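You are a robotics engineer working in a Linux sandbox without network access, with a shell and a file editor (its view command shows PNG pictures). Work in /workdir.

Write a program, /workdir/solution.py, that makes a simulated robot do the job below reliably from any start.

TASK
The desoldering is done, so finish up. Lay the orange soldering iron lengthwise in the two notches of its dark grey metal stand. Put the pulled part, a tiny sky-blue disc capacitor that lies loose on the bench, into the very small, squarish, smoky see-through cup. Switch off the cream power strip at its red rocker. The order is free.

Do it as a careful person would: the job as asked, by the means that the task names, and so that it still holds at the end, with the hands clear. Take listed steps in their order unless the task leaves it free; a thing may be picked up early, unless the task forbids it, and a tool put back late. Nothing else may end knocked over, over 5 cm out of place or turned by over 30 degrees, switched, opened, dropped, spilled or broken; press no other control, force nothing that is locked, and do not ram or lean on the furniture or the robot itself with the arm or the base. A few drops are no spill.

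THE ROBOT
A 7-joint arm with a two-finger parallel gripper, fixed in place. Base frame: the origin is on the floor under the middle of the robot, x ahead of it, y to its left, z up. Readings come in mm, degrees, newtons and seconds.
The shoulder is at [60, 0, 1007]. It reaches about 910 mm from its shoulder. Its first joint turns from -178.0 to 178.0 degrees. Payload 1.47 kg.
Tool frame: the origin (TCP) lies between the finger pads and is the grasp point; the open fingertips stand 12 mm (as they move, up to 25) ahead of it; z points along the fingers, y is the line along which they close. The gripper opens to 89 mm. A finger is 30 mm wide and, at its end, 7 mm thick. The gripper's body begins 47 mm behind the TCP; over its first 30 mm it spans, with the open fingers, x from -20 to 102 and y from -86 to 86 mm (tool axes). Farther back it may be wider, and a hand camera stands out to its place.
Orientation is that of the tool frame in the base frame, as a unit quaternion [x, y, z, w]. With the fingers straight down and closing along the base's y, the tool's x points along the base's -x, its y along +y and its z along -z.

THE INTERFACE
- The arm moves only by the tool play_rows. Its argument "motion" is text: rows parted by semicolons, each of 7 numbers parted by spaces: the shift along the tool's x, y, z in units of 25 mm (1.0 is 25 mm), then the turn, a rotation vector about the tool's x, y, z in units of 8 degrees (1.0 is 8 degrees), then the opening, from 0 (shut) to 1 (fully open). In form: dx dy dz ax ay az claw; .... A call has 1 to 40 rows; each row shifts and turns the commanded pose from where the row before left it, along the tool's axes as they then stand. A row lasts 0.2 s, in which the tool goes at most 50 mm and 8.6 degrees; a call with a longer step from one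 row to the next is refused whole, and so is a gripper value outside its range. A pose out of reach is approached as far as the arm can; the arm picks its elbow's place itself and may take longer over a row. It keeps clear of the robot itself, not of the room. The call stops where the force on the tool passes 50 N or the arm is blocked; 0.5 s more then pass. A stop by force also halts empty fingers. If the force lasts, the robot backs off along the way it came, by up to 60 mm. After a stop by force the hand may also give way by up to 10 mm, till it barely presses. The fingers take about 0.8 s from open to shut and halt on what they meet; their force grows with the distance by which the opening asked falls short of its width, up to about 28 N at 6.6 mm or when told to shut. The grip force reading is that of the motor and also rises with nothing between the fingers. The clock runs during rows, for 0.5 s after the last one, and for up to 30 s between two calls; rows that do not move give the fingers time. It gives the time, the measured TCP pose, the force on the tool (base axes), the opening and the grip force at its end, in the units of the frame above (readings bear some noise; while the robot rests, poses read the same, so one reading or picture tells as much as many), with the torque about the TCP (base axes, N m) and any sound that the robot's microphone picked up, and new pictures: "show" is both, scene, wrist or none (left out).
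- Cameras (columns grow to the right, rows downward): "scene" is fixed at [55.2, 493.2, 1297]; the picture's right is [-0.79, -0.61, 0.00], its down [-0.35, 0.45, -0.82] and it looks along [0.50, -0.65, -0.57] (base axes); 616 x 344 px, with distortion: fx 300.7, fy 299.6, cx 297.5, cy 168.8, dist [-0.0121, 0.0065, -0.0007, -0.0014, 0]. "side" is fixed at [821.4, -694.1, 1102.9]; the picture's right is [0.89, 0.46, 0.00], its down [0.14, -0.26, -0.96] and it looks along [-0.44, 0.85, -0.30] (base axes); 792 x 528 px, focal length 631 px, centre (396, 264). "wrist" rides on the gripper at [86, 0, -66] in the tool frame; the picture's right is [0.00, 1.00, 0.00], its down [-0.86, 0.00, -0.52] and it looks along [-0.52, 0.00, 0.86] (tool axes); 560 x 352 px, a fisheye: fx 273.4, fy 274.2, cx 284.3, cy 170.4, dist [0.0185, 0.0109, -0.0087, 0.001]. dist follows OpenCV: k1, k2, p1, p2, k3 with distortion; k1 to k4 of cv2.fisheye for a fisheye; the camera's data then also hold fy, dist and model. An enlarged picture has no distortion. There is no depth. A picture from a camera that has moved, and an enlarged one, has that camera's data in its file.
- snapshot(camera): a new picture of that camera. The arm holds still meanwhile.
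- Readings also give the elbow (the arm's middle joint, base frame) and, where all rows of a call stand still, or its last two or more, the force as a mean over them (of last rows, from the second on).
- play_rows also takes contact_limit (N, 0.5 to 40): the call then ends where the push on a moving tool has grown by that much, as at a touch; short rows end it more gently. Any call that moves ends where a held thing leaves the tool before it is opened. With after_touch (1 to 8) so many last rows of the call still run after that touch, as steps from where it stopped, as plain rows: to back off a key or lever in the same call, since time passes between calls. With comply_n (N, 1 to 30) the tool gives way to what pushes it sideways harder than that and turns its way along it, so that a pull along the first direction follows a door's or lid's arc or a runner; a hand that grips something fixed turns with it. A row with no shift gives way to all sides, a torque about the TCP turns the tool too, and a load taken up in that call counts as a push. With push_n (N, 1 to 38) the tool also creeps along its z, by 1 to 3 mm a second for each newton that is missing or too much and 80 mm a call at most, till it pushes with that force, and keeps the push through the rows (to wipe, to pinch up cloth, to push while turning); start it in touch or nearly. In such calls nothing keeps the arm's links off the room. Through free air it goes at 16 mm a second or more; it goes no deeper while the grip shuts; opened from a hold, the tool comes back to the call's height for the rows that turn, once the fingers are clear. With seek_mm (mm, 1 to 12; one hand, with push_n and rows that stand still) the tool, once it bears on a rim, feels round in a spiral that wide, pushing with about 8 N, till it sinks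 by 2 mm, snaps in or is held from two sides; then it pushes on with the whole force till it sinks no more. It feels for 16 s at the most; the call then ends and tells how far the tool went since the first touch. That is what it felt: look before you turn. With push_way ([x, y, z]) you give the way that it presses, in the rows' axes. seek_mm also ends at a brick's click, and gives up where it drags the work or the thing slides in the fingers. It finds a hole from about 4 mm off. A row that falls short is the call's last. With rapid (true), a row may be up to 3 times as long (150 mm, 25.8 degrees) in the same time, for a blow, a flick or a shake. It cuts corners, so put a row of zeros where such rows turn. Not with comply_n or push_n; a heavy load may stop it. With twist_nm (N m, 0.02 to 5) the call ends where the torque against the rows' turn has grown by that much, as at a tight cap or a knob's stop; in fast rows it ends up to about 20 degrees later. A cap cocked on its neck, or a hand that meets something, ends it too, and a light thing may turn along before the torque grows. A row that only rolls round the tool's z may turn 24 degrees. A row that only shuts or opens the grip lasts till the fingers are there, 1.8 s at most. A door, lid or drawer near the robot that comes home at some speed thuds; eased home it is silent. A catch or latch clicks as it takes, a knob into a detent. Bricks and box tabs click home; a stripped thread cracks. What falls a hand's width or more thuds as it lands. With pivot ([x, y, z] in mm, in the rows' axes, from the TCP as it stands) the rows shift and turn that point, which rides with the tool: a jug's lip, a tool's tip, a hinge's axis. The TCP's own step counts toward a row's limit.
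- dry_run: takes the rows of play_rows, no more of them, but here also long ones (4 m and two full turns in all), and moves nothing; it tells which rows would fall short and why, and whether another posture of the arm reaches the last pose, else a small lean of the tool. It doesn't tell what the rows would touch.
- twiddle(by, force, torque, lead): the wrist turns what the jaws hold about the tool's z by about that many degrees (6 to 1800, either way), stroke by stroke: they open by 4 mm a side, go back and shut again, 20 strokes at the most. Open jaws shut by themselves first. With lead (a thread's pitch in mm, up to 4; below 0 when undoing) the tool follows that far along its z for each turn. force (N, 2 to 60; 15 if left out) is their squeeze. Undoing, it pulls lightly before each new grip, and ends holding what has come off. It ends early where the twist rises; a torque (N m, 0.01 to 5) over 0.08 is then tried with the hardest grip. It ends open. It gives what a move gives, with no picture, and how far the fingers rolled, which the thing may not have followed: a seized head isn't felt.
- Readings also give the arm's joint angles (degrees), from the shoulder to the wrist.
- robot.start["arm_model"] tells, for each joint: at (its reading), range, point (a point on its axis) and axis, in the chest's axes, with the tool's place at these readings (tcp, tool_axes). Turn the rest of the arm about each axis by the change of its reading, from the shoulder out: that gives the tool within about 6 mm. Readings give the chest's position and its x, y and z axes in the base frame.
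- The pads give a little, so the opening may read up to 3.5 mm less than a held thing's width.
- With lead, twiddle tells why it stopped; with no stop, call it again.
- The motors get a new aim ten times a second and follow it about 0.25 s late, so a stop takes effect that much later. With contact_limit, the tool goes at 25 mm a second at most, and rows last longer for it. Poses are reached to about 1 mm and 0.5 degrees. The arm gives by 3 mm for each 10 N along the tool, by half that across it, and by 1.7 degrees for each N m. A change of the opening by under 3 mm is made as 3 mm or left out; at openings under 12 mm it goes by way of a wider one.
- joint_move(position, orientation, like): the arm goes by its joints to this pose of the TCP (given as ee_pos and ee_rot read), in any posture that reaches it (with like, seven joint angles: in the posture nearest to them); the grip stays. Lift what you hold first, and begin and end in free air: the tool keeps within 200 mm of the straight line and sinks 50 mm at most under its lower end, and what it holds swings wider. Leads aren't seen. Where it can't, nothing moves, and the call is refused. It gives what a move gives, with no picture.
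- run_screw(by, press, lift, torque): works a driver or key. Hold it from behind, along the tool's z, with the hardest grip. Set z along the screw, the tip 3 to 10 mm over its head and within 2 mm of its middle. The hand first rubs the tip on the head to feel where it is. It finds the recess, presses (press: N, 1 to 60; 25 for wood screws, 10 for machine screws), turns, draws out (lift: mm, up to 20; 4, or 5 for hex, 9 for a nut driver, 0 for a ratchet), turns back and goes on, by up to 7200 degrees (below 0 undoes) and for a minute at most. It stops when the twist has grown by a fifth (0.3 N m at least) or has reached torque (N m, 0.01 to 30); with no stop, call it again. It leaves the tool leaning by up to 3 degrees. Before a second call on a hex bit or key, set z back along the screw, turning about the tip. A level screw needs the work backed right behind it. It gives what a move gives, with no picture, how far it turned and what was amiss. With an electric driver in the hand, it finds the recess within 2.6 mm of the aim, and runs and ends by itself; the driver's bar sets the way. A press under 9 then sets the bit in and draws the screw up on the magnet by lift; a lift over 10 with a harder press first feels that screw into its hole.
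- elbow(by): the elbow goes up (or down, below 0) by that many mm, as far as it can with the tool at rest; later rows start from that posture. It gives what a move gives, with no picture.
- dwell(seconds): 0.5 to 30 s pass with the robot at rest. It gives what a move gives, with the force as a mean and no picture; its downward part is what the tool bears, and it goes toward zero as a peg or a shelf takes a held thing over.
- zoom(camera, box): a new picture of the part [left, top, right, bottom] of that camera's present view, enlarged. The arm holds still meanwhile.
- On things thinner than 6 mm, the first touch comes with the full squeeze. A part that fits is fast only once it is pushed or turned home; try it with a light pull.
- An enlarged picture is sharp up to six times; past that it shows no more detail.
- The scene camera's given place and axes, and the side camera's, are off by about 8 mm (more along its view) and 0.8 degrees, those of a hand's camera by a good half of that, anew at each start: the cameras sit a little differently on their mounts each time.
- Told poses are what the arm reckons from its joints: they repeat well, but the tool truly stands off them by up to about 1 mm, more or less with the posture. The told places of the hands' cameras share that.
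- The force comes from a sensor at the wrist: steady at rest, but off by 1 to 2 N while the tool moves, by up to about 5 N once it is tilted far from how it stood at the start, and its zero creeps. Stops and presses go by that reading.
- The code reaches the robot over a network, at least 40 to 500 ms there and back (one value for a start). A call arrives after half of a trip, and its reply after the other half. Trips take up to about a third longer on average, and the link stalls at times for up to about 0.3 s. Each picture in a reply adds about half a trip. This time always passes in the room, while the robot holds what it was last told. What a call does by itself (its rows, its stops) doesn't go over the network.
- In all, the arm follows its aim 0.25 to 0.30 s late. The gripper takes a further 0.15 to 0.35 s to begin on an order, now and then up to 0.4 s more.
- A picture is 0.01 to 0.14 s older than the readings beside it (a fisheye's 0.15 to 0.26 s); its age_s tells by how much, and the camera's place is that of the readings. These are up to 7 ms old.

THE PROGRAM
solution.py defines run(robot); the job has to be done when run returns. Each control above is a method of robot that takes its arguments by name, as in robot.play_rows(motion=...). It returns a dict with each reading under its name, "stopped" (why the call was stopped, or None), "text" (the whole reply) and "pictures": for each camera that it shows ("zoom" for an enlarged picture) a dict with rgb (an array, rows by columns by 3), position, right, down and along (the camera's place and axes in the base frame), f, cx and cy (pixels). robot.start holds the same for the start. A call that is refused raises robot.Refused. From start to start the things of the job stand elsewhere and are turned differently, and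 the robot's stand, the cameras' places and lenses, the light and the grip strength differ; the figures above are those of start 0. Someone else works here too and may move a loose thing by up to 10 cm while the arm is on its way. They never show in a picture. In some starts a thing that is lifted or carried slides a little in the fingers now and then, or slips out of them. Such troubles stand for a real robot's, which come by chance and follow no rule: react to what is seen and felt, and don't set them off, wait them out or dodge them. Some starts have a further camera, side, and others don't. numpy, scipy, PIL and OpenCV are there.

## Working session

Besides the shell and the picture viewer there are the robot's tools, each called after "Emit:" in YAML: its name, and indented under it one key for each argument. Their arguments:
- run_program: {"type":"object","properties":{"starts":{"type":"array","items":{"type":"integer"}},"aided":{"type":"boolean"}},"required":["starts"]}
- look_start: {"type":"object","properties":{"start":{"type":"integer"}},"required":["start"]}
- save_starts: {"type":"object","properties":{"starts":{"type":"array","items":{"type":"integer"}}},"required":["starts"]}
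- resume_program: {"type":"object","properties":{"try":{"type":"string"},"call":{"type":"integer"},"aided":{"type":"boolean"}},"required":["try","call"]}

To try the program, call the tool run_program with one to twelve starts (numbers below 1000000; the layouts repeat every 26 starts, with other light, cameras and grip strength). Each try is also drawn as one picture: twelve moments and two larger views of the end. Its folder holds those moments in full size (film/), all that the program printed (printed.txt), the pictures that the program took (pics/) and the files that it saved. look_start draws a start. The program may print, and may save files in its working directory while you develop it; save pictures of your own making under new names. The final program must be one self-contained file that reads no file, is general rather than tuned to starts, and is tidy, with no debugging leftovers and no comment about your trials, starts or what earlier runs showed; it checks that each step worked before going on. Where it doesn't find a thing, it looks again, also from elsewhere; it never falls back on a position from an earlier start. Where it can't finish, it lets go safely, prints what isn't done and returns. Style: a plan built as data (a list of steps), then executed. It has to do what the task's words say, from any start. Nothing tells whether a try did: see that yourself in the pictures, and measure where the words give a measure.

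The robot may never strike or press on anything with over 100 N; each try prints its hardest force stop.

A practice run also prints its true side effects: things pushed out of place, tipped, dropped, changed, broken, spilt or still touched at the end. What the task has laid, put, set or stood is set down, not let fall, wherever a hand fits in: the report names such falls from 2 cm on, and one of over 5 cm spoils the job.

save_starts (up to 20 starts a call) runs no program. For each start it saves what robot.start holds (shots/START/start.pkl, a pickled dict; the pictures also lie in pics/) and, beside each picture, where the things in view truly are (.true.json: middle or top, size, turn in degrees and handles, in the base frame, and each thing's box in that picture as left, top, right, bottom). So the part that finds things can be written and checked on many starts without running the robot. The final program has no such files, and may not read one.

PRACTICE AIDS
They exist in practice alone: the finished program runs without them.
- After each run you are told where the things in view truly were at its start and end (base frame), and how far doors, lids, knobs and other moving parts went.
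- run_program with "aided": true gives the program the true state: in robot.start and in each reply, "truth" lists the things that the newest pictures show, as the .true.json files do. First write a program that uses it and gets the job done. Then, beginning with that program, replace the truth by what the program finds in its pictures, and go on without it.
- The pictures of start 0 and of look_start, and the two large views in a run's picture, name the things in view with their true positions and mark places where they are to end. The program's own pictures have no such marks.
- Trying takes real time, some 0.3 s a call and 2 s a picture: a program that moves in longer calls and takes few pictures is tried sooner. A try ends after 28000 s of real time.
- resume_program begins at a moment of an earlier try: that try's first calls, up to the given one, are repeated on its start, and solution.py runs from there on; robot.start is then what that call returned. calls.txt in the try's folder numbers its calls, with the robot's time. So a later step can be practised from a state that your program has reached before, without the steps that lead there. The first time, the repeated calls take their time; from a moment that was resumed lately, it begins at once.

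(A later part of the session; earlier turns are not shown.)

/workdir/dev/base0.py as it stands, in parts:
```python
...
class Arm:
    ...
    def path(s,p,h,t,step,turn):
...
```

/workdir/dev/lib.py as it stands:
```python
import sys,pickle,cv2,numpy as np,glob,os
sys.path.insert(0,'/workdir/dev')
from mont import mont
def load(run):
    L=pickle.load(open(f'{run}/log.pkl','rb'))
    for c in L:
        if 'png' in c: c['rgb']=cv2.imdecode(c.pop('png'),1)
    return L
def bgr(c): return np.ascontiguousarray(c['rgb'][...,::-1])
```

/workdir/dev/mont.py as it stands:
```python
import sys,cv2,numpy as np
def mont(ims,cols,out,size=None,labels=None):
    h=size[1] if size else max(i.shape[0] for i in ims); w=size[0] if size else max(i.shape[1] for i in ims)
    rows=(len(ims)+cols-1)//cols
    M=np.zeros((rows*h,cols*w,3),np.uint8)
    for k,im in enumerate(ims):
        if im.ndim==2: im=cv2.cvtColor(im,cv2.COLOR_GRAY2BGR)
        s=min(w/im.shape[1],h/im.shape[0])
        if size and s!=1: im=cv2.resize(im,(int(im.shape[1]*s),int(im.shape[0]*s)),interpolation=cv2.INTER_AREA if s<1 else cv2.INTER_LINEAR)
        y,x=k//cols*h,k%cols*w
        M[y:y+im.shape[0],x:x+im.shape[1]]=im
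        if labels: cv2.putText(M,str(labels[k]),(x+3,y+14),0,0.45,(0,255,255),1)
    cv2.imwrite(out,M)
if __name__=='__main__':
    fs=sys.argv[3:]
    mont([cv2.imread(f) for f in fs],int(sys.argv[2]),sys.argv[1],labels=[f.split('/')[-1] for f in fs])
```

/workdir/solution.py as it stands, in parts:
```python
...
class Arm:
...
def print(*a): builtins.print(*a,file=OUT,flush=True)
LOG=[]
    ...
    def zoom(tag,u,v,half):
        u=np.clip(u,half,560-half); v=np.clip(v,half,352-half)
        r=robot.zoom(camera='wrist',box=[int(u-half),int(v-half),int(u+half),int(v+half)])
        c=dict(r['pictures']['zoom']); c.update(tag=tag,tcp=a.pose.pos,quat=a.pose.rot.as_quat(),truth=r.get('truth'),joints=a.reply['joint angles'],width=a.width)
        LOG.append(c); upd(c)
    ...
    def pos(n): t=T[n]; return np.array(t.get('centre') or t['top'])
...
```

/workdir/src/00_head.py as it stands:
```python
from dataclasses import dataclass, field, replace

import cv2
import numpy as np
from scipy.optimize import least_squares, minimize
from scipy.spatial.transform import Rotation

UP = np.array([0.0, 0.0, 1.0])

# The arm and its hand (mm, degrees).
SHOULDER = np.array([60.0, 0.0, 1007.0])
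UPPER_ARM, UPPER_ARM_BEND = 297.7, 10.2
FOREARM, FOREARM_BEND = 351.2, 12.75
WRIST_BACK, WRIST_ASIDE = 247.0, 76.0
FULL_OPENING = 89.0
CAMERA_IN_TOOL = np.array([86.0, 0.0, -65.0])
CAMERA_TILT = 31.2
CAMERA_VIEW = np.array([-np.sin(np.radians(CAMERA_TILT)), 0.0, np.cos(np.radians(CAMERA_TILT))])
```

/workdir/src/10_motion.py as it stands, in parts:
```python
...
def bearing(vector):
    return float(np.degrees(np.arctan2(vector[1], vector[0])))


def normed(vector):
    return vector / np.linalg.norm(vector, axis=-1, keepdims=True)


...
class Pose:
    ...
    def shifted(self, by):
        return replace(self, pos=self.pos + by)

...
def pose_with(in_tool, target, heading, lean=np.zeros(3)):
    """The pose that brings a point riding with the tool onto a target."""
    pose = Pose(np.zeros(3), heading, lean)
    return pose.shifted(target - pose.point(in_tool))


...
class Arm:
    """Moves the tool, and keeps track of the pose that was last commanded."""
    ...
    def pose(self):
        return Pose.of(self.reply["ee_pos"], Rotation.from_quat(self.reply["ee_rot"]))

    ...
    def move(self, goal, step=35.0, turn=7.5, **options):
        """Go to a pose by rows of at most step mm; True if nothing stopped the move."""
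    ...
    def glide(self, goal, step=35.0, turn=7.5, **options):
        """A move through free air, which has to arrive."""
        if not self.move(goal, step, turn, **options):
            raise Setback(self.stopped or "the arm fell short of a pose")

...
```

View /workdir/dev/m.png

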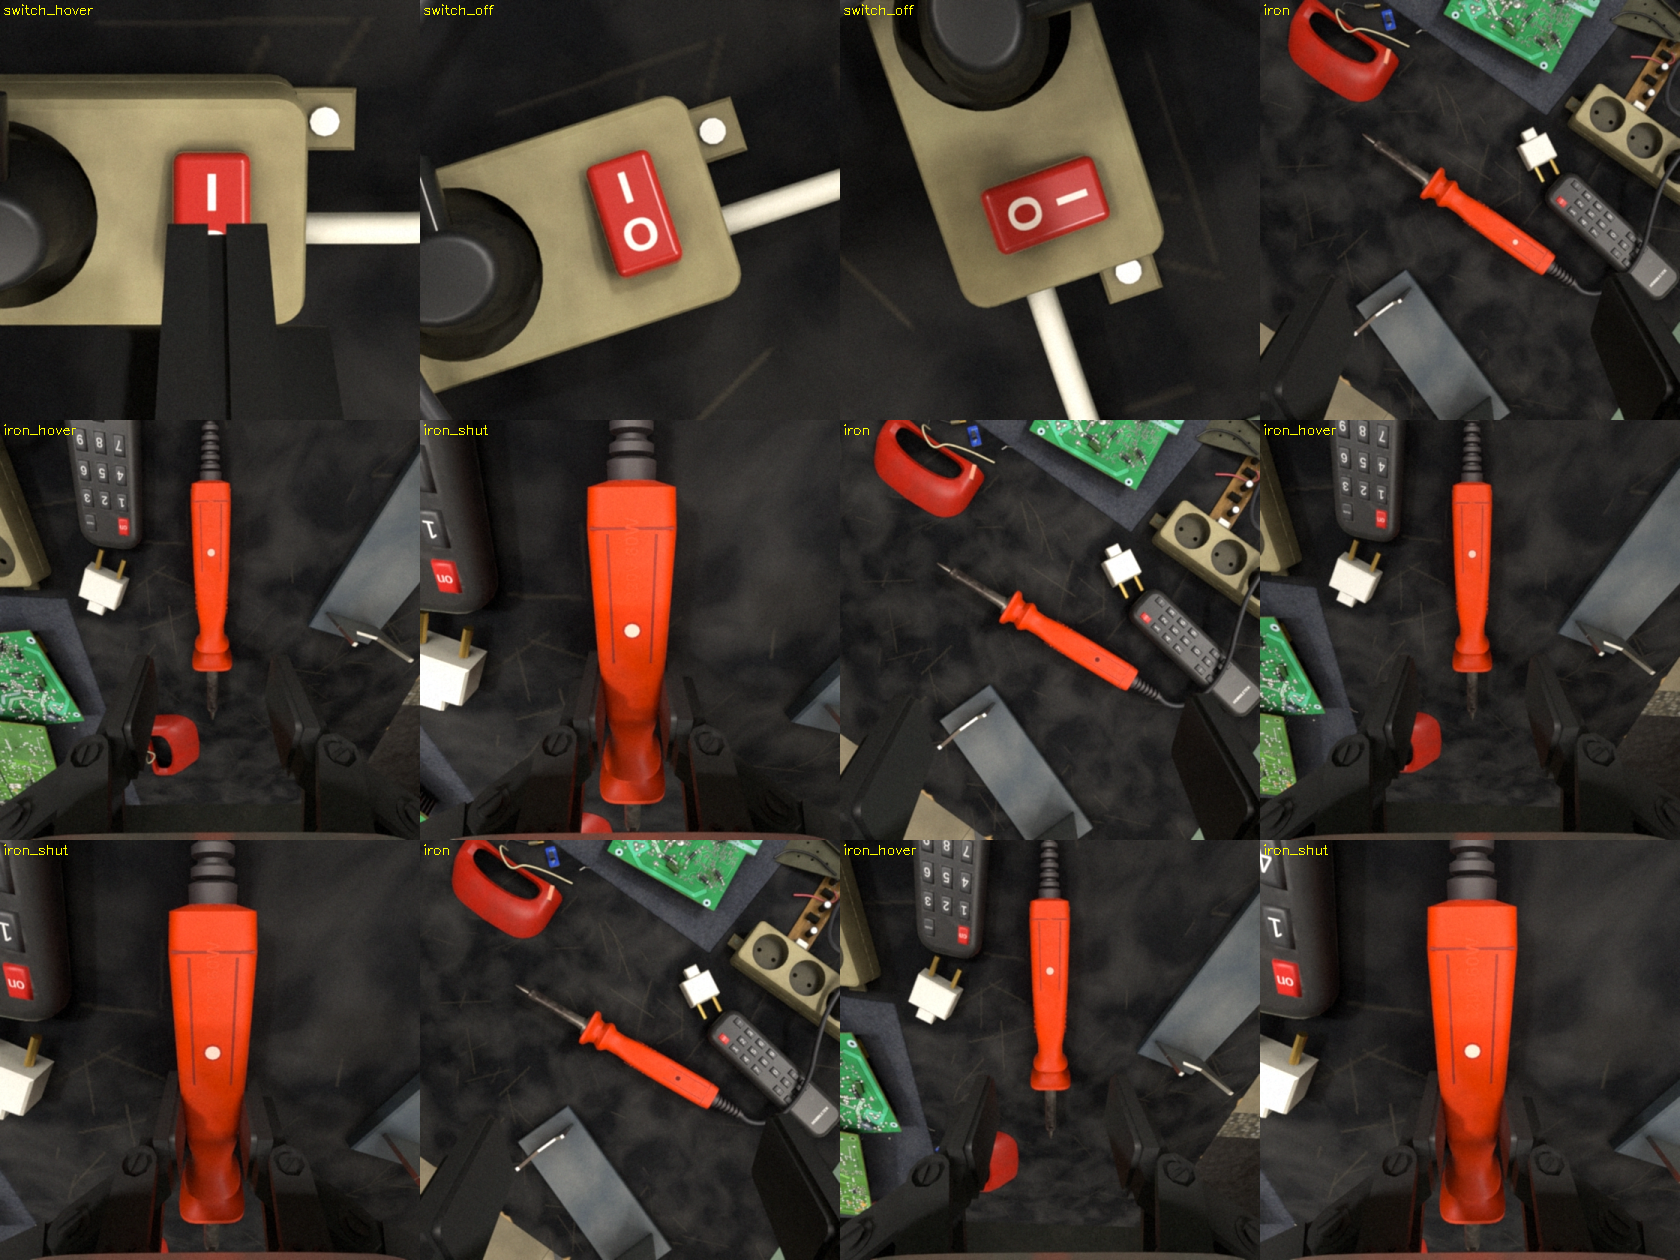

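View /workdir/runs/010_start31/film.png

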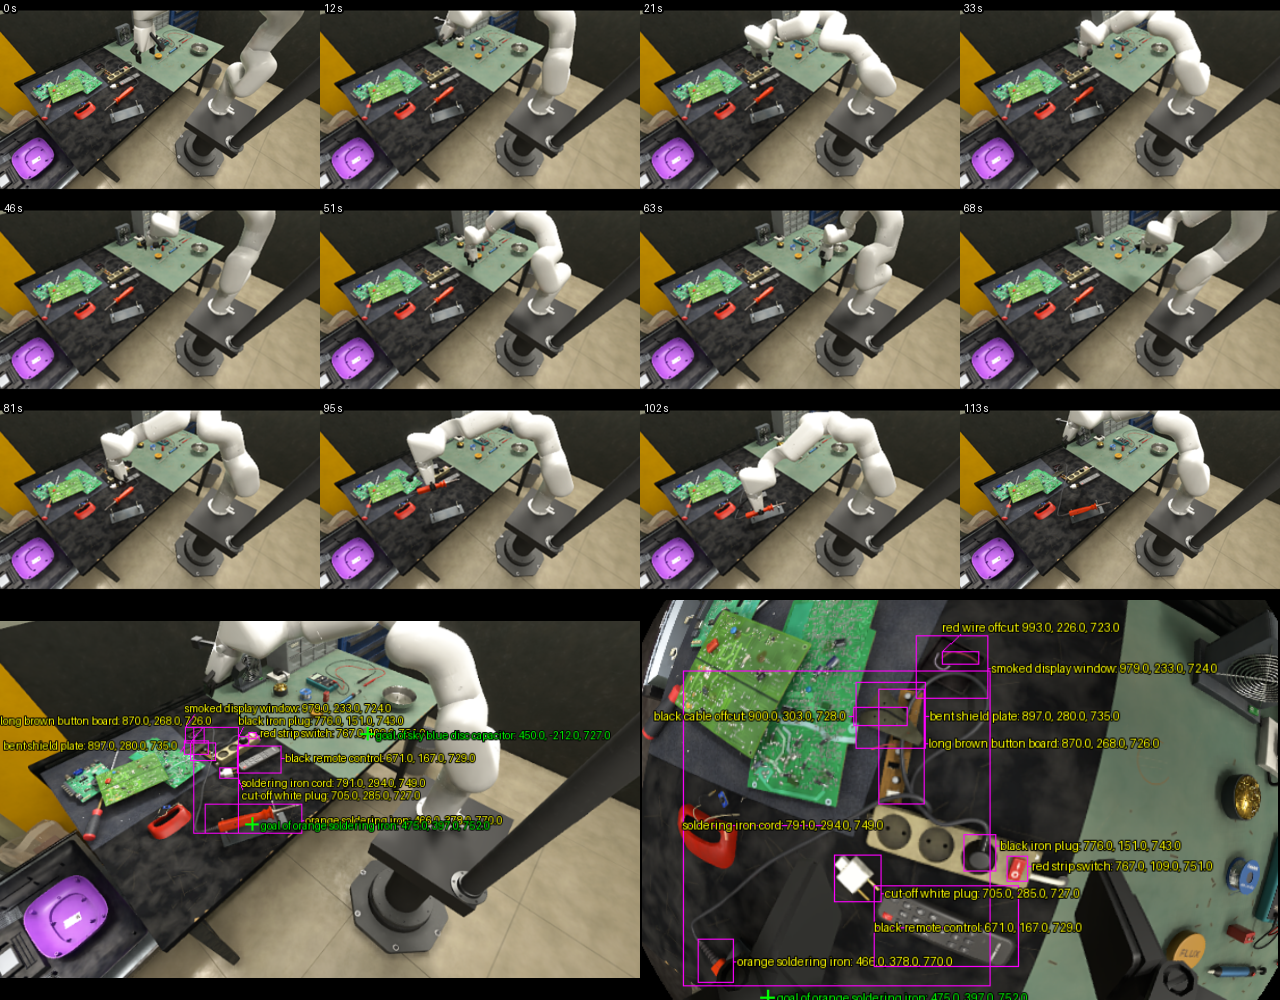

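```bash
cd /workdir/dev && cat > v1.py <<'E'
from lib import *
ims=[];lab=[]
for r in ['010_start31','010_start18','009_start16']:
    L=load('../runs/'+r)
    sel=[c for c in L if c['tag']=='survey'][2:3]+[c for c in L if c['tag']=='switch_far']+[c for c in L if c['tag']=='overview']
    for c in sel:
        im=bgr(c); ims.append(np.clip((im/255.)**.55*255,0,255).astype(np.uint8)); lab.append(r+c['tag'])
mont(ims,4,'m.png',(480,480),lab)
E
python3 v1.py
```

```text
(no output)
```

View /workdir/dev/m.png

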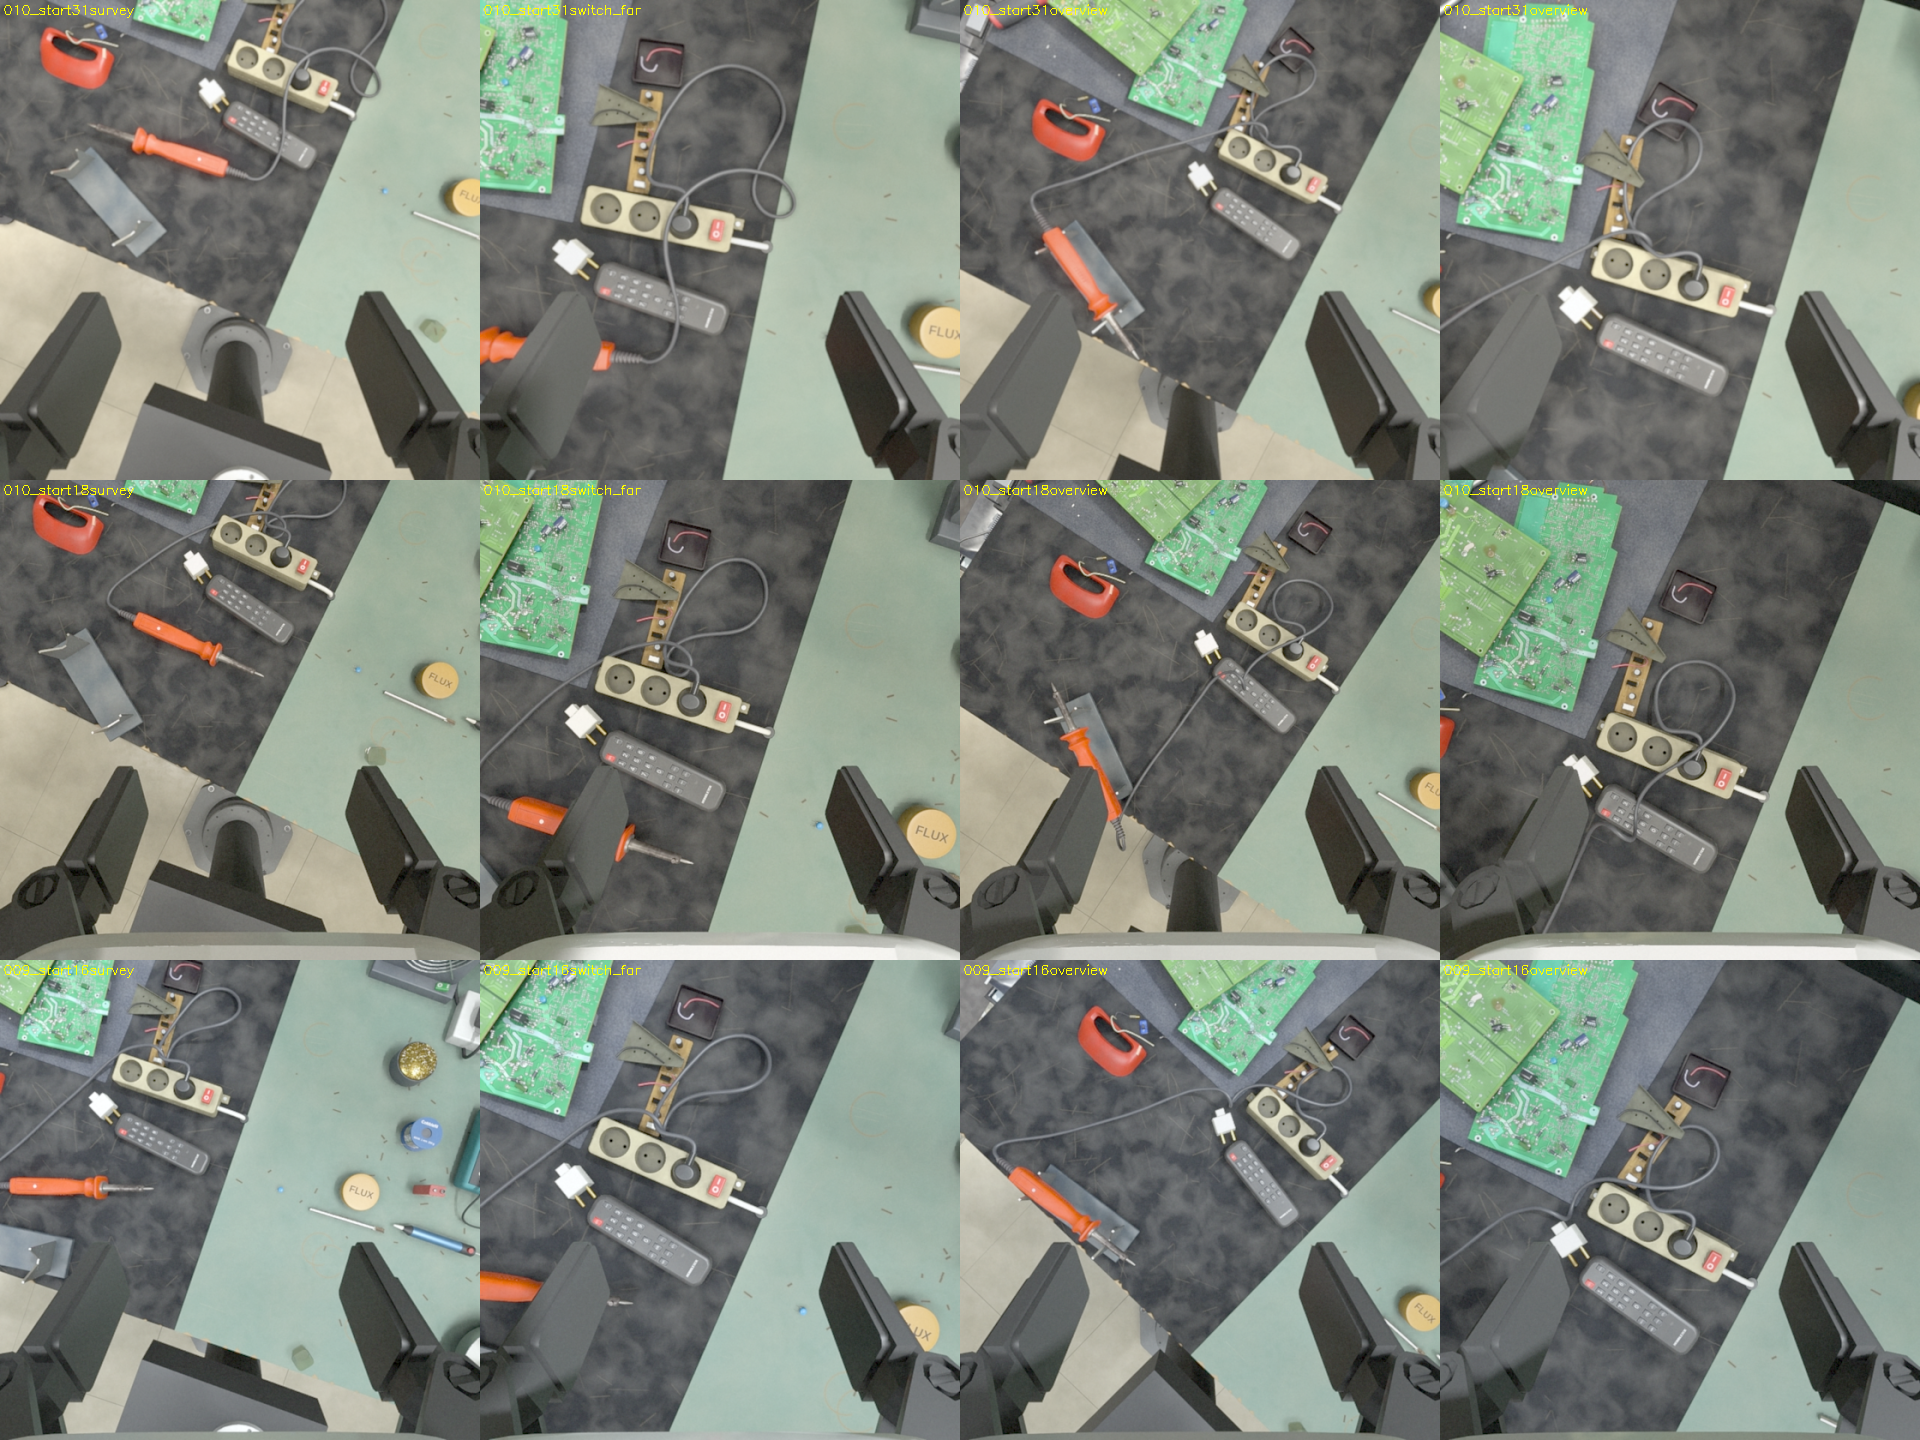

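```bash
cd /workdir && for r in runs/009* runs/010*; do echo -n "$r "; grep -E "^(shut|lift)" $r/log.txt | sed -n '3,4p' | sed -E 's/ J .*//; s/^(shut|lift) [0-9.]+ \[[^]]*\]//' | tr '\n' '|'; grep -m1 "^grip" $r/log.txt | sed -E 's/.*heading=([-0-9.]+).*heading=.*/\1/'; done
cat > dev/t_slip.py <<'E'
import pickle
def run(robot):
    a=Arm(robot); a.claw=0; LOG=[]
    for k in range(12):
        ok=a.move(a.aim.shifted(9*UP),9)
        r=robot.zoom(camera='wrist',box=[108,0,460,352]); c=dict(r['pictures']['zoom']); c['tag']=str(k); LOG.append(c)
        t=[t for t in r['truth'] if t['name']=='orange soldering iron']
        print(a.reply['ee_pos'],a.width,a.reply['grasp_force'],a.reply['force'],a.reply['torque'],t and (t[0]['centre'],t[0]['tilt']),a.stopped)
        if not ok: break
    for c in LOG: c['png']=cv2.imencode('.png',c.pop('rgb'))[1]
    pickle.dump(LOG,open('log.pkl','wb'))
E
cat src/00_head.py src/10_motion.py dev/t_slip.py > solution.py
```

```text
runs/009_start10  F [0.4, 0.3, 0.1] T [0.02, 0.06, -0.01] w 27.4| F [0.3, 0.1, -1.5] T [-0.03, 0.04, -0.01] w 27.4|192.0
runs/009_start11  F [0.1, -0.3, 0.6] T [0.04, 0.1, 0.0] w 27.5| F [0.5, -0.3, -1.5] T [0.05, 0.06, 0.01] w 27.5|276.0
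runs/009_start12  F [-0.1, 0.4, -0.1] T [-0.08, -0.04, 0.0] w 27.2| F [-0.1, 0.3, -1.4] T [-0.06, -0.01, 0.0] w 27.2|499.0
runs/009_start13  F [-0.2, -0.2, 0.4] T [0.03, -0.02, 0.01] w 27.2| F [-0.5, -0.5, -1.4] T [0.09, -0.07, 0.01] w 27.2|266.0
runs/009_start14  F [0.5, 0.3, 0.5] T [-0.02, 0.03, 0.0] w 27.2| F [0.2, -0.1, -1.4] T [0.01, 0.03, 0.0] w 27.2|270.0
runs/009_start15  F [0.0, 0.0, 0.2] T [0.0, 0.0, 0.02] w 27.3| F [0.1, -0.5, -1.3] T [0.09, 0.02, 0.01] w 27.3|91.0
runs/009_start16  F [0.2, 0.1, -0.1] T [0.01, 0.0, -0.01] w 27.2| F [0.5, -0.4, -1.7] T [-0.01, 0.0, -0.05] w 27.2|289.0
runs/009_start4  F [-0.4, 0.0, 0.0] T [-0.04, -0.06, 0.02] w 27.1| F [-0.4, 0.0, -1.5] T [0.0, -0.08, 0.0] w 27.1|188.0
runs/009_start6  F [0.1, -0.4, 0.0] T [-0.01, 0.0, 0.0] w 27.4| F [-0.3, -0.2, -1.7] T [0.03, -0.06, -0.01] w 27.4|183.0
runs/009_start7  F [-0.7, -0.5, -0.3] T [0.03, -0.09, 0.02] w 27.3| F [-0.7, 0.1, -1.8] T [-0.02, -0.11, 0.0] w 27.3|8.0
runs/009_start8  F [0.3, -0.4, 0.0] T [0.09, 0.02, -0.01] w 27.2| F [0.3, -0.2, -1.6] T [-0.02, 0.01, -0.04] w 27.2|448.0
runs/009_start9  F [0.1, 0.2, 0.0] T [-0.04, 0.02, 0.01] w 27.2| F [-0.1, 0.1, -1.6] T [-0.03, 0.02, 0.01] w 27.2|185.0
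runs/010_start17  F [0.0, 0.0, 0.1] T [0.01, 0.01, 0.02] w 27.2| F [0.1, -0.1, -1.2] T [-0.01, 0.0, -0.01] w 27.2|259.0
runs/010_start18  F [-0.4, 0.3, -0.3] T [-0.02, -0.05, 0.0] w 27.1| F [0.1, 0.1, -2.0] T [-0.04, -0.01, -0.02] w 27.1|445.0
runs/010_start19  F [-0.5, 0.0, -0.2] T [0.01, -0.08, 0.01] w 27.4| F [-0.2, 0.1, -1.4] T [0.0, -0.05, 0.02] w 27.4|69.0
runs/010_start20  F [-0.4, 0.1, 0.4] T [-0.03, 0.0, -0.01] w 27.2| F [-0.1, 0.0, -1.1] T [0.02, 0.0, 0.0] w 27.2|273.0
runs/010_start21  F [-0.3, 0.5, 0.2] T [-0.02, 0.02, 0.02] w 28.5| F [0.2, 0.1, -2.2] T [0.0, 0.03, 0.0] w 28.5|230.0
runs/010_start22  F [-0.3, -0.4, 0.2] T [0.12, -0.03, -0.01] w 28.3| F [-0.2, 0.0, 0.1] T [0.08, -0.01, -0.01] w 28.0|186.0
runs/010_start23  F [-0.4, 0.1, 1.5] T [-0.05, 0.01, -0.01] w 27.1| F [0.3, 0.2, -1.7] T [-0.02, 0.04, 0.0] w 27.1|84.0
runs/010_start24  F [-0.5, 0.4, 0.1] T [-0.07, -0.09, -0.02] w 27.3| F [-0.3, 0.3, -1.4] T [-0.07, -0.05, -0.01] w 27.3|269.0
runs/010_start25  F [0.2, -0.2, 0.7] T [0.01, 0.01, -0.01] w 27.2| F [0.1, -0.3, 0.9] T [-0.01, 0.02, -0.02] w 27.2|91.0
runs/010_start26  F [-0.2, 0.5, 0.0] T [-0.07, -0.01, 0.01] w 27.2| F [-0.1, 0.3, -1.4] T [-0.03, -0.01, 0.01] w 27.2|84.0
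runs/010_start29  F [0.1, 0.1, -0.1] T [-0.02, -0.01, 0.01] w 27.3| F [0.1, -0.2, 0.0] T [0.02, 0.03, 0.0] w 27.3|96.0
runs/010_start31  F [-0.4, 0.0, 0.0] T [-0.03, -0.08, 0.0] w 27.3| F [-0.3, -0.2, -1.8] T [0.03, -0.04, 0.0] w 27.3|92.0
```

Emit:
resume_program:
  try: "010_start29"
  call: 68
  aided: true

```text
start 29: the program ran to its end; ended at 96 s after 10 calls; force stops 0; side effects: none; picture: runs/011_start29/film.png
truly, at the start (base frame, mm): orange soldering iron middle [487.0, 385.0, 736.0], turned -84.0 degrees; iron rest top [337.0, 317.0, 752.0], turned 168.0 degrees; sky blue disc capacitor middle [588.0, 27.0, 722.0], turned -83.0 degrees; small clear cup middle [506.0, -45.0, 730.0], turned 51.0 degrees; red strip switch middle [677.0, 207.0, 751.0], turned to 12.0 degrees (shut -12.0, open 12.0); steel parts dish middle [471.0, -443.0, 741.0], turned -83.0 degrees; blackened glass fuse middle [482.0, -452.0, 737.0], turned -53.0 degrees; blue solder sucker middle [626.0, -258.0, 730.0], turned -83.0 degrees; solder sucker release button middle [632.0, -316.0, 743.0], slid to -0.0 (shut 0.0, open 3.0); small flux brush middle [590.0, -108.0, 724.0], turned -81.0 degrees; flux tin lid middle [643.0, -101.0, 739.0], turned -83.0 degrees; solder sucker plunger middle [638.0, -366.0, 730.0], slid to -0.0 (shut 0.0, open 36.0); tin of flux paste middle [643.0, -101.0, 730.0], turned -83.0 degrees; block battery middle [695.0, -206.0, 744.0], turned -73.0 degrees
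truly, at the end (base frame, mm): orange soldering iron middle [481.0, 385.0, 736.0], turned -78.0 degrees; iron rest top [337.0, 317.0, 752.0], turned 168.0 degrees; sky blue disc capacitor middle [509.0, -46.0, 726.0], turned -80.0 degrees; small clear cup middle [506.0, -45.0, 730.0], turned 51.0 degrees; red strip switch middle [677.0, 207.0, 751.0], turned to 11.8 degrees (shut -12.0, open 12.0); cut-off white plug middle [586.0, 370.0, 727.0], turned -111.0 degrees; black remote control middle [571.0, 248.0, 729.0], turned -1.0 degrees; soldering iron rest middle [334.0, 305.0, 753.0], turned 168.0 degrees; black iron plug middle [677.0, 250.0, 743.0], turned -83.0 degrees; clipped capacitor leg middle [604.0, 564.0, 720.0], turned -83.0 degrees; slate capacitor middle [665.0, 538.0, 744.0], turned 139.0 degrees; cream wire offcut middle [560.0, 609.0, 733.0]; red handle housing middle [519.0, 616.0, 730.0], turned -82.0 degrees; tiny blue sensor board middle [588.0, 601.0, 724.0], turned -33.0 degrees; red speaker wire middle [758.0, 342.0, 723.0]; long brown button board middle [759.0, 334.0, 726.0], turned -81.0 degrees
truly, parts that move: red strip switch turns from -12 (shut) to 12 (open) degrees: 12 at the start, 10.9 to 12 on the way, 11.8 at the end; solder sucker release button slides from 0 (shut) to 3 (open) mm: -0 at the start, -0 to -0 on the way, -0 at the end; solder sucker plunger slides from 0 (shut) to 36 (open) mm: -0 at the start, -0 to -0 on the way, -0 at the end
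[488.4, 365.4, 761.3] 27.3 27.4 [-0.1, -0.1, -1.5] [0.0, -0.01, 0.0] ([487.0, 385.0, 745.0], 2) None
[488.5, 365.5, 770.7] 27.3 27.7 [0.2, 0.1, -1.5] [-0.02, 0.03, 0.0] ([487.0, 385.0, 754.0], 3) None
[488.4, 364.9, 778.9] 27.3 27.5 [0.0, 0.0, -1.5] [0.01, 0.01, 0.01] ([487.0, 384.0, 763.0], 2) None
[488.9, 366.1, 789.5] 26.9 0.5 [0.0, 0.2, -0.2] [-0.05, 0.0, 0.01] ([481.0, 385.0, 736.0], 3) None
[488.8, 365.0, 790.8] 0.0 22.7 [0.0, 0.2, -0.3] [-0.04, -0.01, 0.01] ([481.0, 385.0, 736.0], 3) stopped in row 1: the held thing left the tool; the commanded pose is now the measured one
```

```bash
cd /workdir && for r in runs/009* runs/010*; do echo -n "$r "; grep -E "^(touch|press)" $r/log.txt | head -n -1 | sed -E 's/ T \[.*J \[[^]]*\] \[[^]]*\]//; s/^(touch|press) [0-9.]+ //; s/\[.stopped.*//' | cut -c1-70 | tr '\n' '|' | cut -c1-260; echo; done; python3 - <<'E'
import sys; sys.path.insert(0,'/workdir/dev')
from lib import *
L=load('/workdir/runs/010_start29')
for c in L:
    if c['tag']=='switch_hover': print([t for t in c['truth'] if 'switch' in t['name']])
E
```

```text
runs/009_start10 [615.1, 178.3, 784.7] F [-0.3, -0.4, 0.0] |[615.6, 178.4, 784.5] F [-2.0, -0.4, 5.5] []|[614.6, 178.1, 781.2] F [-3.9, -1.3, 7.6] ['heard: click']|

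runs/009_start11 [607.4, 343.7, 784.4] F [-0.3, 0.1, 1.1] |[607.8, 344.0, 784.2] F [-0.6, -0.9, 5.5] []|[609.1, 344.3, 784.0] F [-2.4, -1.3, 10.6] []|[607.7, 344.9, 781.5] F [-5.0, -2.6, 12.7] ['heard: click']|

runs/009_start12 [672.8, 105.7, 784.7] F [0.3, 0.0, 0.7] |[673.5, 105.9, 783.7] F [-1.8, -0.1, 4.0] []|[672.5, 106.0, 781.2] F [-6.1, -0.4, 9.5] ['heard: click']|

runs/009_start13 [757.1, 158.6, 785.3] F [-0.2, -0.4, 0.6] |[757.9, 158.7, 784.7] F [-1.7, -0.5, 4.8] []|[757.3, 159.1, 781.4] F [-3.2, -1.0, 6.5] ['heard: click']|

runs/009_start14 [726.4, 164.7, 785.6] F [0.1, 0.0, 0.8] |[726.6, 164.8, 785.5] F [-0.7, -0.4, 5.1] []|[725.8, 164.8, 781.7] F [-3.6, -0.7, 7.4] ['heard: click']|

runs/009_start15 [737.0, 307.5, 784.4] F [0.1, 1.1, 1.0] |[738.1, 307.7, 784.3] F [0.2, 0.9, 4.7] []|[738.0, 307.7, 784.2] F [-2.5, -0.4, 9.5] []|[738.8, 308.2, 783.8] F [-3.8, -1.1, 13.9] []|[737.1, 308.5, 781.2] F [-8.3, -2.2, 16.6] ['heard: click']|

runs/009_start16 [625.7, 264.0, 785.0] F [0.2, 0.3, 0.4] |[626.2, 264.2, 784.9] F [-1.3, -0.7, 5.8] []|[625.0, 264.4, 781.2] F [-3.8, -0.9, 8.4] ['heard: click']|

runs/009_start4 [727.4, 309.6, 784.2] F [0.1, 0.1, 0.4] |[727.7, 309.7, 784.1] F [-1.0, -0.4, 4.4] []|[728.3, 310.0, 783.8] F [-2.6, -1.3, 8.7] []|[727.3, 310.6, 781.6] F [-5.8, -2.0, 11.8] ['heard: click']|

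runs/009_start6 [735.2, 117.7, 784.5] F [0.7, -0.6, 0.3] |[735.8, 117.7, 784.3] F [-1.3, -1.0, 5.0] []|[734.6, 117.7, 781.3] F [-4.2, -1.1, 7.7] ['heard: click']|

runs/009_start7 [721.0, 210.8, 783.3] F [-0.3, 0.0, 0.2] |[721.5, 211.1, 783.0] F [-1.1, 0.2, 4.4] []|[721.2, 211.1, 780.1] F [-4.5, -0.8, 6.5] ['heard: click']|

runs/009_start8 [755.8, 178.3, 784.8] F [0.2, -0.4, 0.5] |[755.0, 177.9, 781.2] F [-2.0, -0.6, 2.5] ['heard: click']|

runs/009_start9 [655.1, 228.5, 785.3] F [-0.2, 0.5, 0.9] |[655.8, 228.7, 784.9] F [-2.2, -0.3, 6.0] []|[654.9, 228.8, 781.2] F [-3.5, -0.1, 6.8] ['heard: click']|

runs/010_start17 [780.6, 160.3, 785.1] F [0.6, 0.1, 1.1] |[781.0, 160.4, 784.9] F [0.2, -0.6, 4.9] []|[782.0, 160.6, 784.7] F [-2.1, -1.0, 9.7] []|[781.0, 160.9, 781.8] F [-5.4, -1.0, 11.6] ['heard: click']|

runs/010_start18 [764.8, 146.6, 785.1] F [0.3, -0.1, 0.2] |[765.8, 146.8, 784.8] F [-1.2, -0.5, 4.6] []|[764.5, 147.2, 781.3] F [-3.2, -0.6, 6.2] ['heard: click']|

runs/010_start19 [666.5, 123.3, 785.0] F [0.0, 0.1, 0.5] |[667.0, 123.5, 784.7] F [0.3, 0.3, 4.8] []|[666.0, 123.6, 781.4] F [-3.6, 0.1, 8.1] ['heard: click']|

runs/010_start20 [757.3, 282.0, 784.9] F [0.0, 0.9, 1.2] |[758.0, 282.2, 784.5] F [-1.4, 0.0, 5.0] []|[756.7, 282.7, 781.3] F [-3.4, 0.1, 6.9] ['heard: click']|

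runs/010_start21 [437.1, 595.4, 785.0] F [0.6, 1.1, 0.4] |[435.8, 594.1, 781.6] F [0.8, 0.8, 0.3] ['heard: click']|

runs/010_start22 [770.7, 176.9, 784.7] F [-0.2, -0.5, 0.7] |[771.1, 177.0, 784.5] F [0.1, -0.1, 4.0] []|[771.7, 177.1, 784.6] F [-3.4, -1.1, 8.8] []|[770.7, 177.5, 781.3] F [-5.7, -1.6, 10.5] ['heard: click']|

runs/010_start23 [768.4, 75.9, 784.4] F [0.4, 0.0, 0.4] |[769.1, 76.1, 784.0] F [-1.2, -0.2, 4.8] []|[767.9, 76.4, 781.0] F [-2.6, 0.1, 6.6] ['heard: click']|

runs/010_start24 [667.6, 55.7, 784.7] F [0.8, 0.3, 0.3] |[666.7, 55.8, 781.1] F [-2.1, 0.5, 2.4] ['heard: click']|

runs/010_start25 [762.6, 137.8, 785.4] F [0.1, 0.1, 0.9] |[763.0, 138.0, 784.6] F [0.0, 0.0, 3.6] []|[762.1, 137.9, 781.9] F [-4.1, -0.7, 7.9] ['heard: click']|

runs/010_start26 [769.2, 88.9, 784.9] F [0.7, 0.2, 0.6] |[769.9, 88.8, 784.5] F [-1.4, -0.1, 5.0] []|[769.1, 89.0, 781.3] F [-4.8, -0.1, 8.7] ['heard: click']|

runs/010_start29 [675.2, 206.9, 784.6] F [0.2, -0.1, 0.1] |[675.8, 206.9, 784.6] F [-1.1, -0.8, 5.0] []|[676.2, 207.0, 784.4] F [-2.3, -1.2, 10.1] []|[677.6, 207.6, 784.0] F [-3.8, -1.2, 14.9] []|[678.3, 207.7, 783.9] F [-4.6, -1.9, 18.6] []|[678.6, 207.8, 783.8] F [-5.9, -2.6

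runs/010_start31 [765.4, 110.1, 784.8] F [-0.2, -0.3, 0.7] |[763.9, 109.9, 781.1] F [-0.6, 0.4, 0.5] ['heard: click']|

[{'name': 'red strip switch', 'centre': [677.0, 207.0, 751.0], 'handles': [[678.0, 207.0, 755.0]], 'moves': 'turns', 'axis': [-0.11, 0.99, 0.0], 'pivot': [676.0, 207.0, 749.0], 'now': 12.0, 'shut_open': [-12.0, 12.0]}]
```

```bash
cd /workdir && sed -n 14,22p runs/010_start29/calls.txt; cat > dev/t_sw.py <<'E'
def run(robot):
    a=Arm(robot)
    P=np.array([678.,207,755]); on=normed(np.cross([-0.11, 0.99, 0.0],UP)); h=bearing(on)+180
    p=pose_with([-15,0,24.3],P-on*10.5+2*UP,h,20*on)
    a.claw=0; a.glide(p.shifted(45*UP))
    a.glide(p.shifted(8*UP),20); a.move(p.shifted(-8*UP),1,contact_limit=3)
    t=a.pose.pos
    for k in range(12):
        print(a.reply['ee_pos'],a.aim.pos.round(1),a.reply['force'],'click' in a.reply['text'])
        if 'click' in a.reply['text'] or np.linalg.norm(a.force)>43: break
        drift=(a.pose.pos-t)@on
        a.move(a.aim.shifted(-3.5*UP-on*(1.2+np.clip(drift,-1.2,2))),2)
    a.glide(p.shifted(60*UP),20)
E
cat src/00_head.py src/10_motion.py dev/t_sw.py > solution.py
```

```text
14 19.4 s zoom
15 21.7 s play_rows
16 21.8 s zoom
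17 23.5 s play_rows
18 23.6 s zoom
19 24.6 s play_rows
20 27.7 s play_rows
21 28.8 s play_rows
22 29.8 s play_rows
```

Emit:
resume_program:
  try: "010_start29"
  call: 16
  aided: true

```text
start 29: the program ran to its end; ended at 31 s after 6 calls; force stops 0; side effects: none; picture: runs/012_start29/film.png
truly, at the start (base frame, mm): orange soldering iron middle [487.0, 385.0, 736.0], turned -84.0 degrees; iron rest top [337.0, 317.0, 752.0], turned 168.0 degrees; sky blue disc capacitor middle [588.0, 27.0, 722.0], turned -83.0 degrees; small clear cup middle [506.0, -45.0, 730.0], turned 51.0 degrees; red strip switch middle [677.0, 207.0, 751.0], turned to 12.0 degrees (shut -12.0, open 12.0); steel parts dish middle [471.0, -443.0, 741.0], turned -83.0 degrees; blackened glass fuse middle [482.0, -452.0, 737.0], turned -53.0 degrees; blue solder sucker middle [626.0, -258.0, 730.0], turned -83.0 degrees; solder sucker release button middle [632.0, -316.0, 743.0], slid to -0.0 (shut 0.0, open 3.0); small flux brush middle [590.0, -108.0, 724.0], turned -81.0 degrees; flux tin lid middle [643.0, -101.0, 739.0], turned -83.0 degrees; solder sucker plunger middle [638.0, -366.0, 730.0], slid to -0.0 (shut 0.0, open 36.0); tin of flux paste middle [643.0, -101.0, 730.0], turned -83.0 degrees; block battery middle [695.0, -206.0, 744.0], turned -73.0 degrees
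truly, at the end (base frame, mm): orange soldering iron middle [487.0, 385.0, 736.0], turned -84.0 degrees; iron rest top [337.0, 317.0, 752.0], turned 168.0 degrees; sky blue disc capacitor middle [588.0, 27.0, 722.0], turned -83.0 degrees; small clear cup middle [506.0, -45.0, 730.0], turned 51.0 degrees; red strip switch middle [676.0, 207.0, 751.0], turned to -12.0 degrees (shut -12.0, open 12.0); black iron plug middle [677.0, 250.0, 743.0], turned -83.0 degrees; soldering iron cord middle [740.0, 229.0, 735.0]; black remote control middle [571.0, 248.0, 729.0], turned -1.0 degrees; long brown button board middle [759.0, 334.0, 726.0], turned -81.0 degrees; red speaker wire middle [758.0, 342.0, 723.0]; cut-off white plug middle [586.0, 370.0, 727.0], turned -111.0 degrees; bent shield plate middle [790.0, 367.0, 731.0], turned -83.0 degrees; black cable offcut middle [778.0, 382.0, 728.0]; smoked display window middle [862.0, 346.0, 724.0], turned -79.0 degrees; purple wire offcut middle [854.0, 360.0, 723.0]; red wire offcut middle [877.0, 348.0, 723.0]
truly, parts that move: red strip switch turns from -12 (shut) to 12 (open) degrees: 12 at the start, -12 to 12 on the way, -12 at the end; solder sucker release button slides from 0 (shut) to 3 (open) mm: -0 at the start, -0 to -0 on the way, -0 at the end; solder sucker plunger slides from 0 (shut) to 36 (open) mm: -0 at the start, -0 to -0 on the way, -0 at the end
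[674.6, 207.1, 784.8] [674.6 207.1 784.8] [0.5, -0.1, 0.1] False
[674.4, 207.0, 784.7] [673.4 207.  781.3] [1.3, 0.4, 3.5] False
[671.9, 206.6, 781.2] [672.4 206.9 777.8] [-0.7, -0.2, 5.0] True
```

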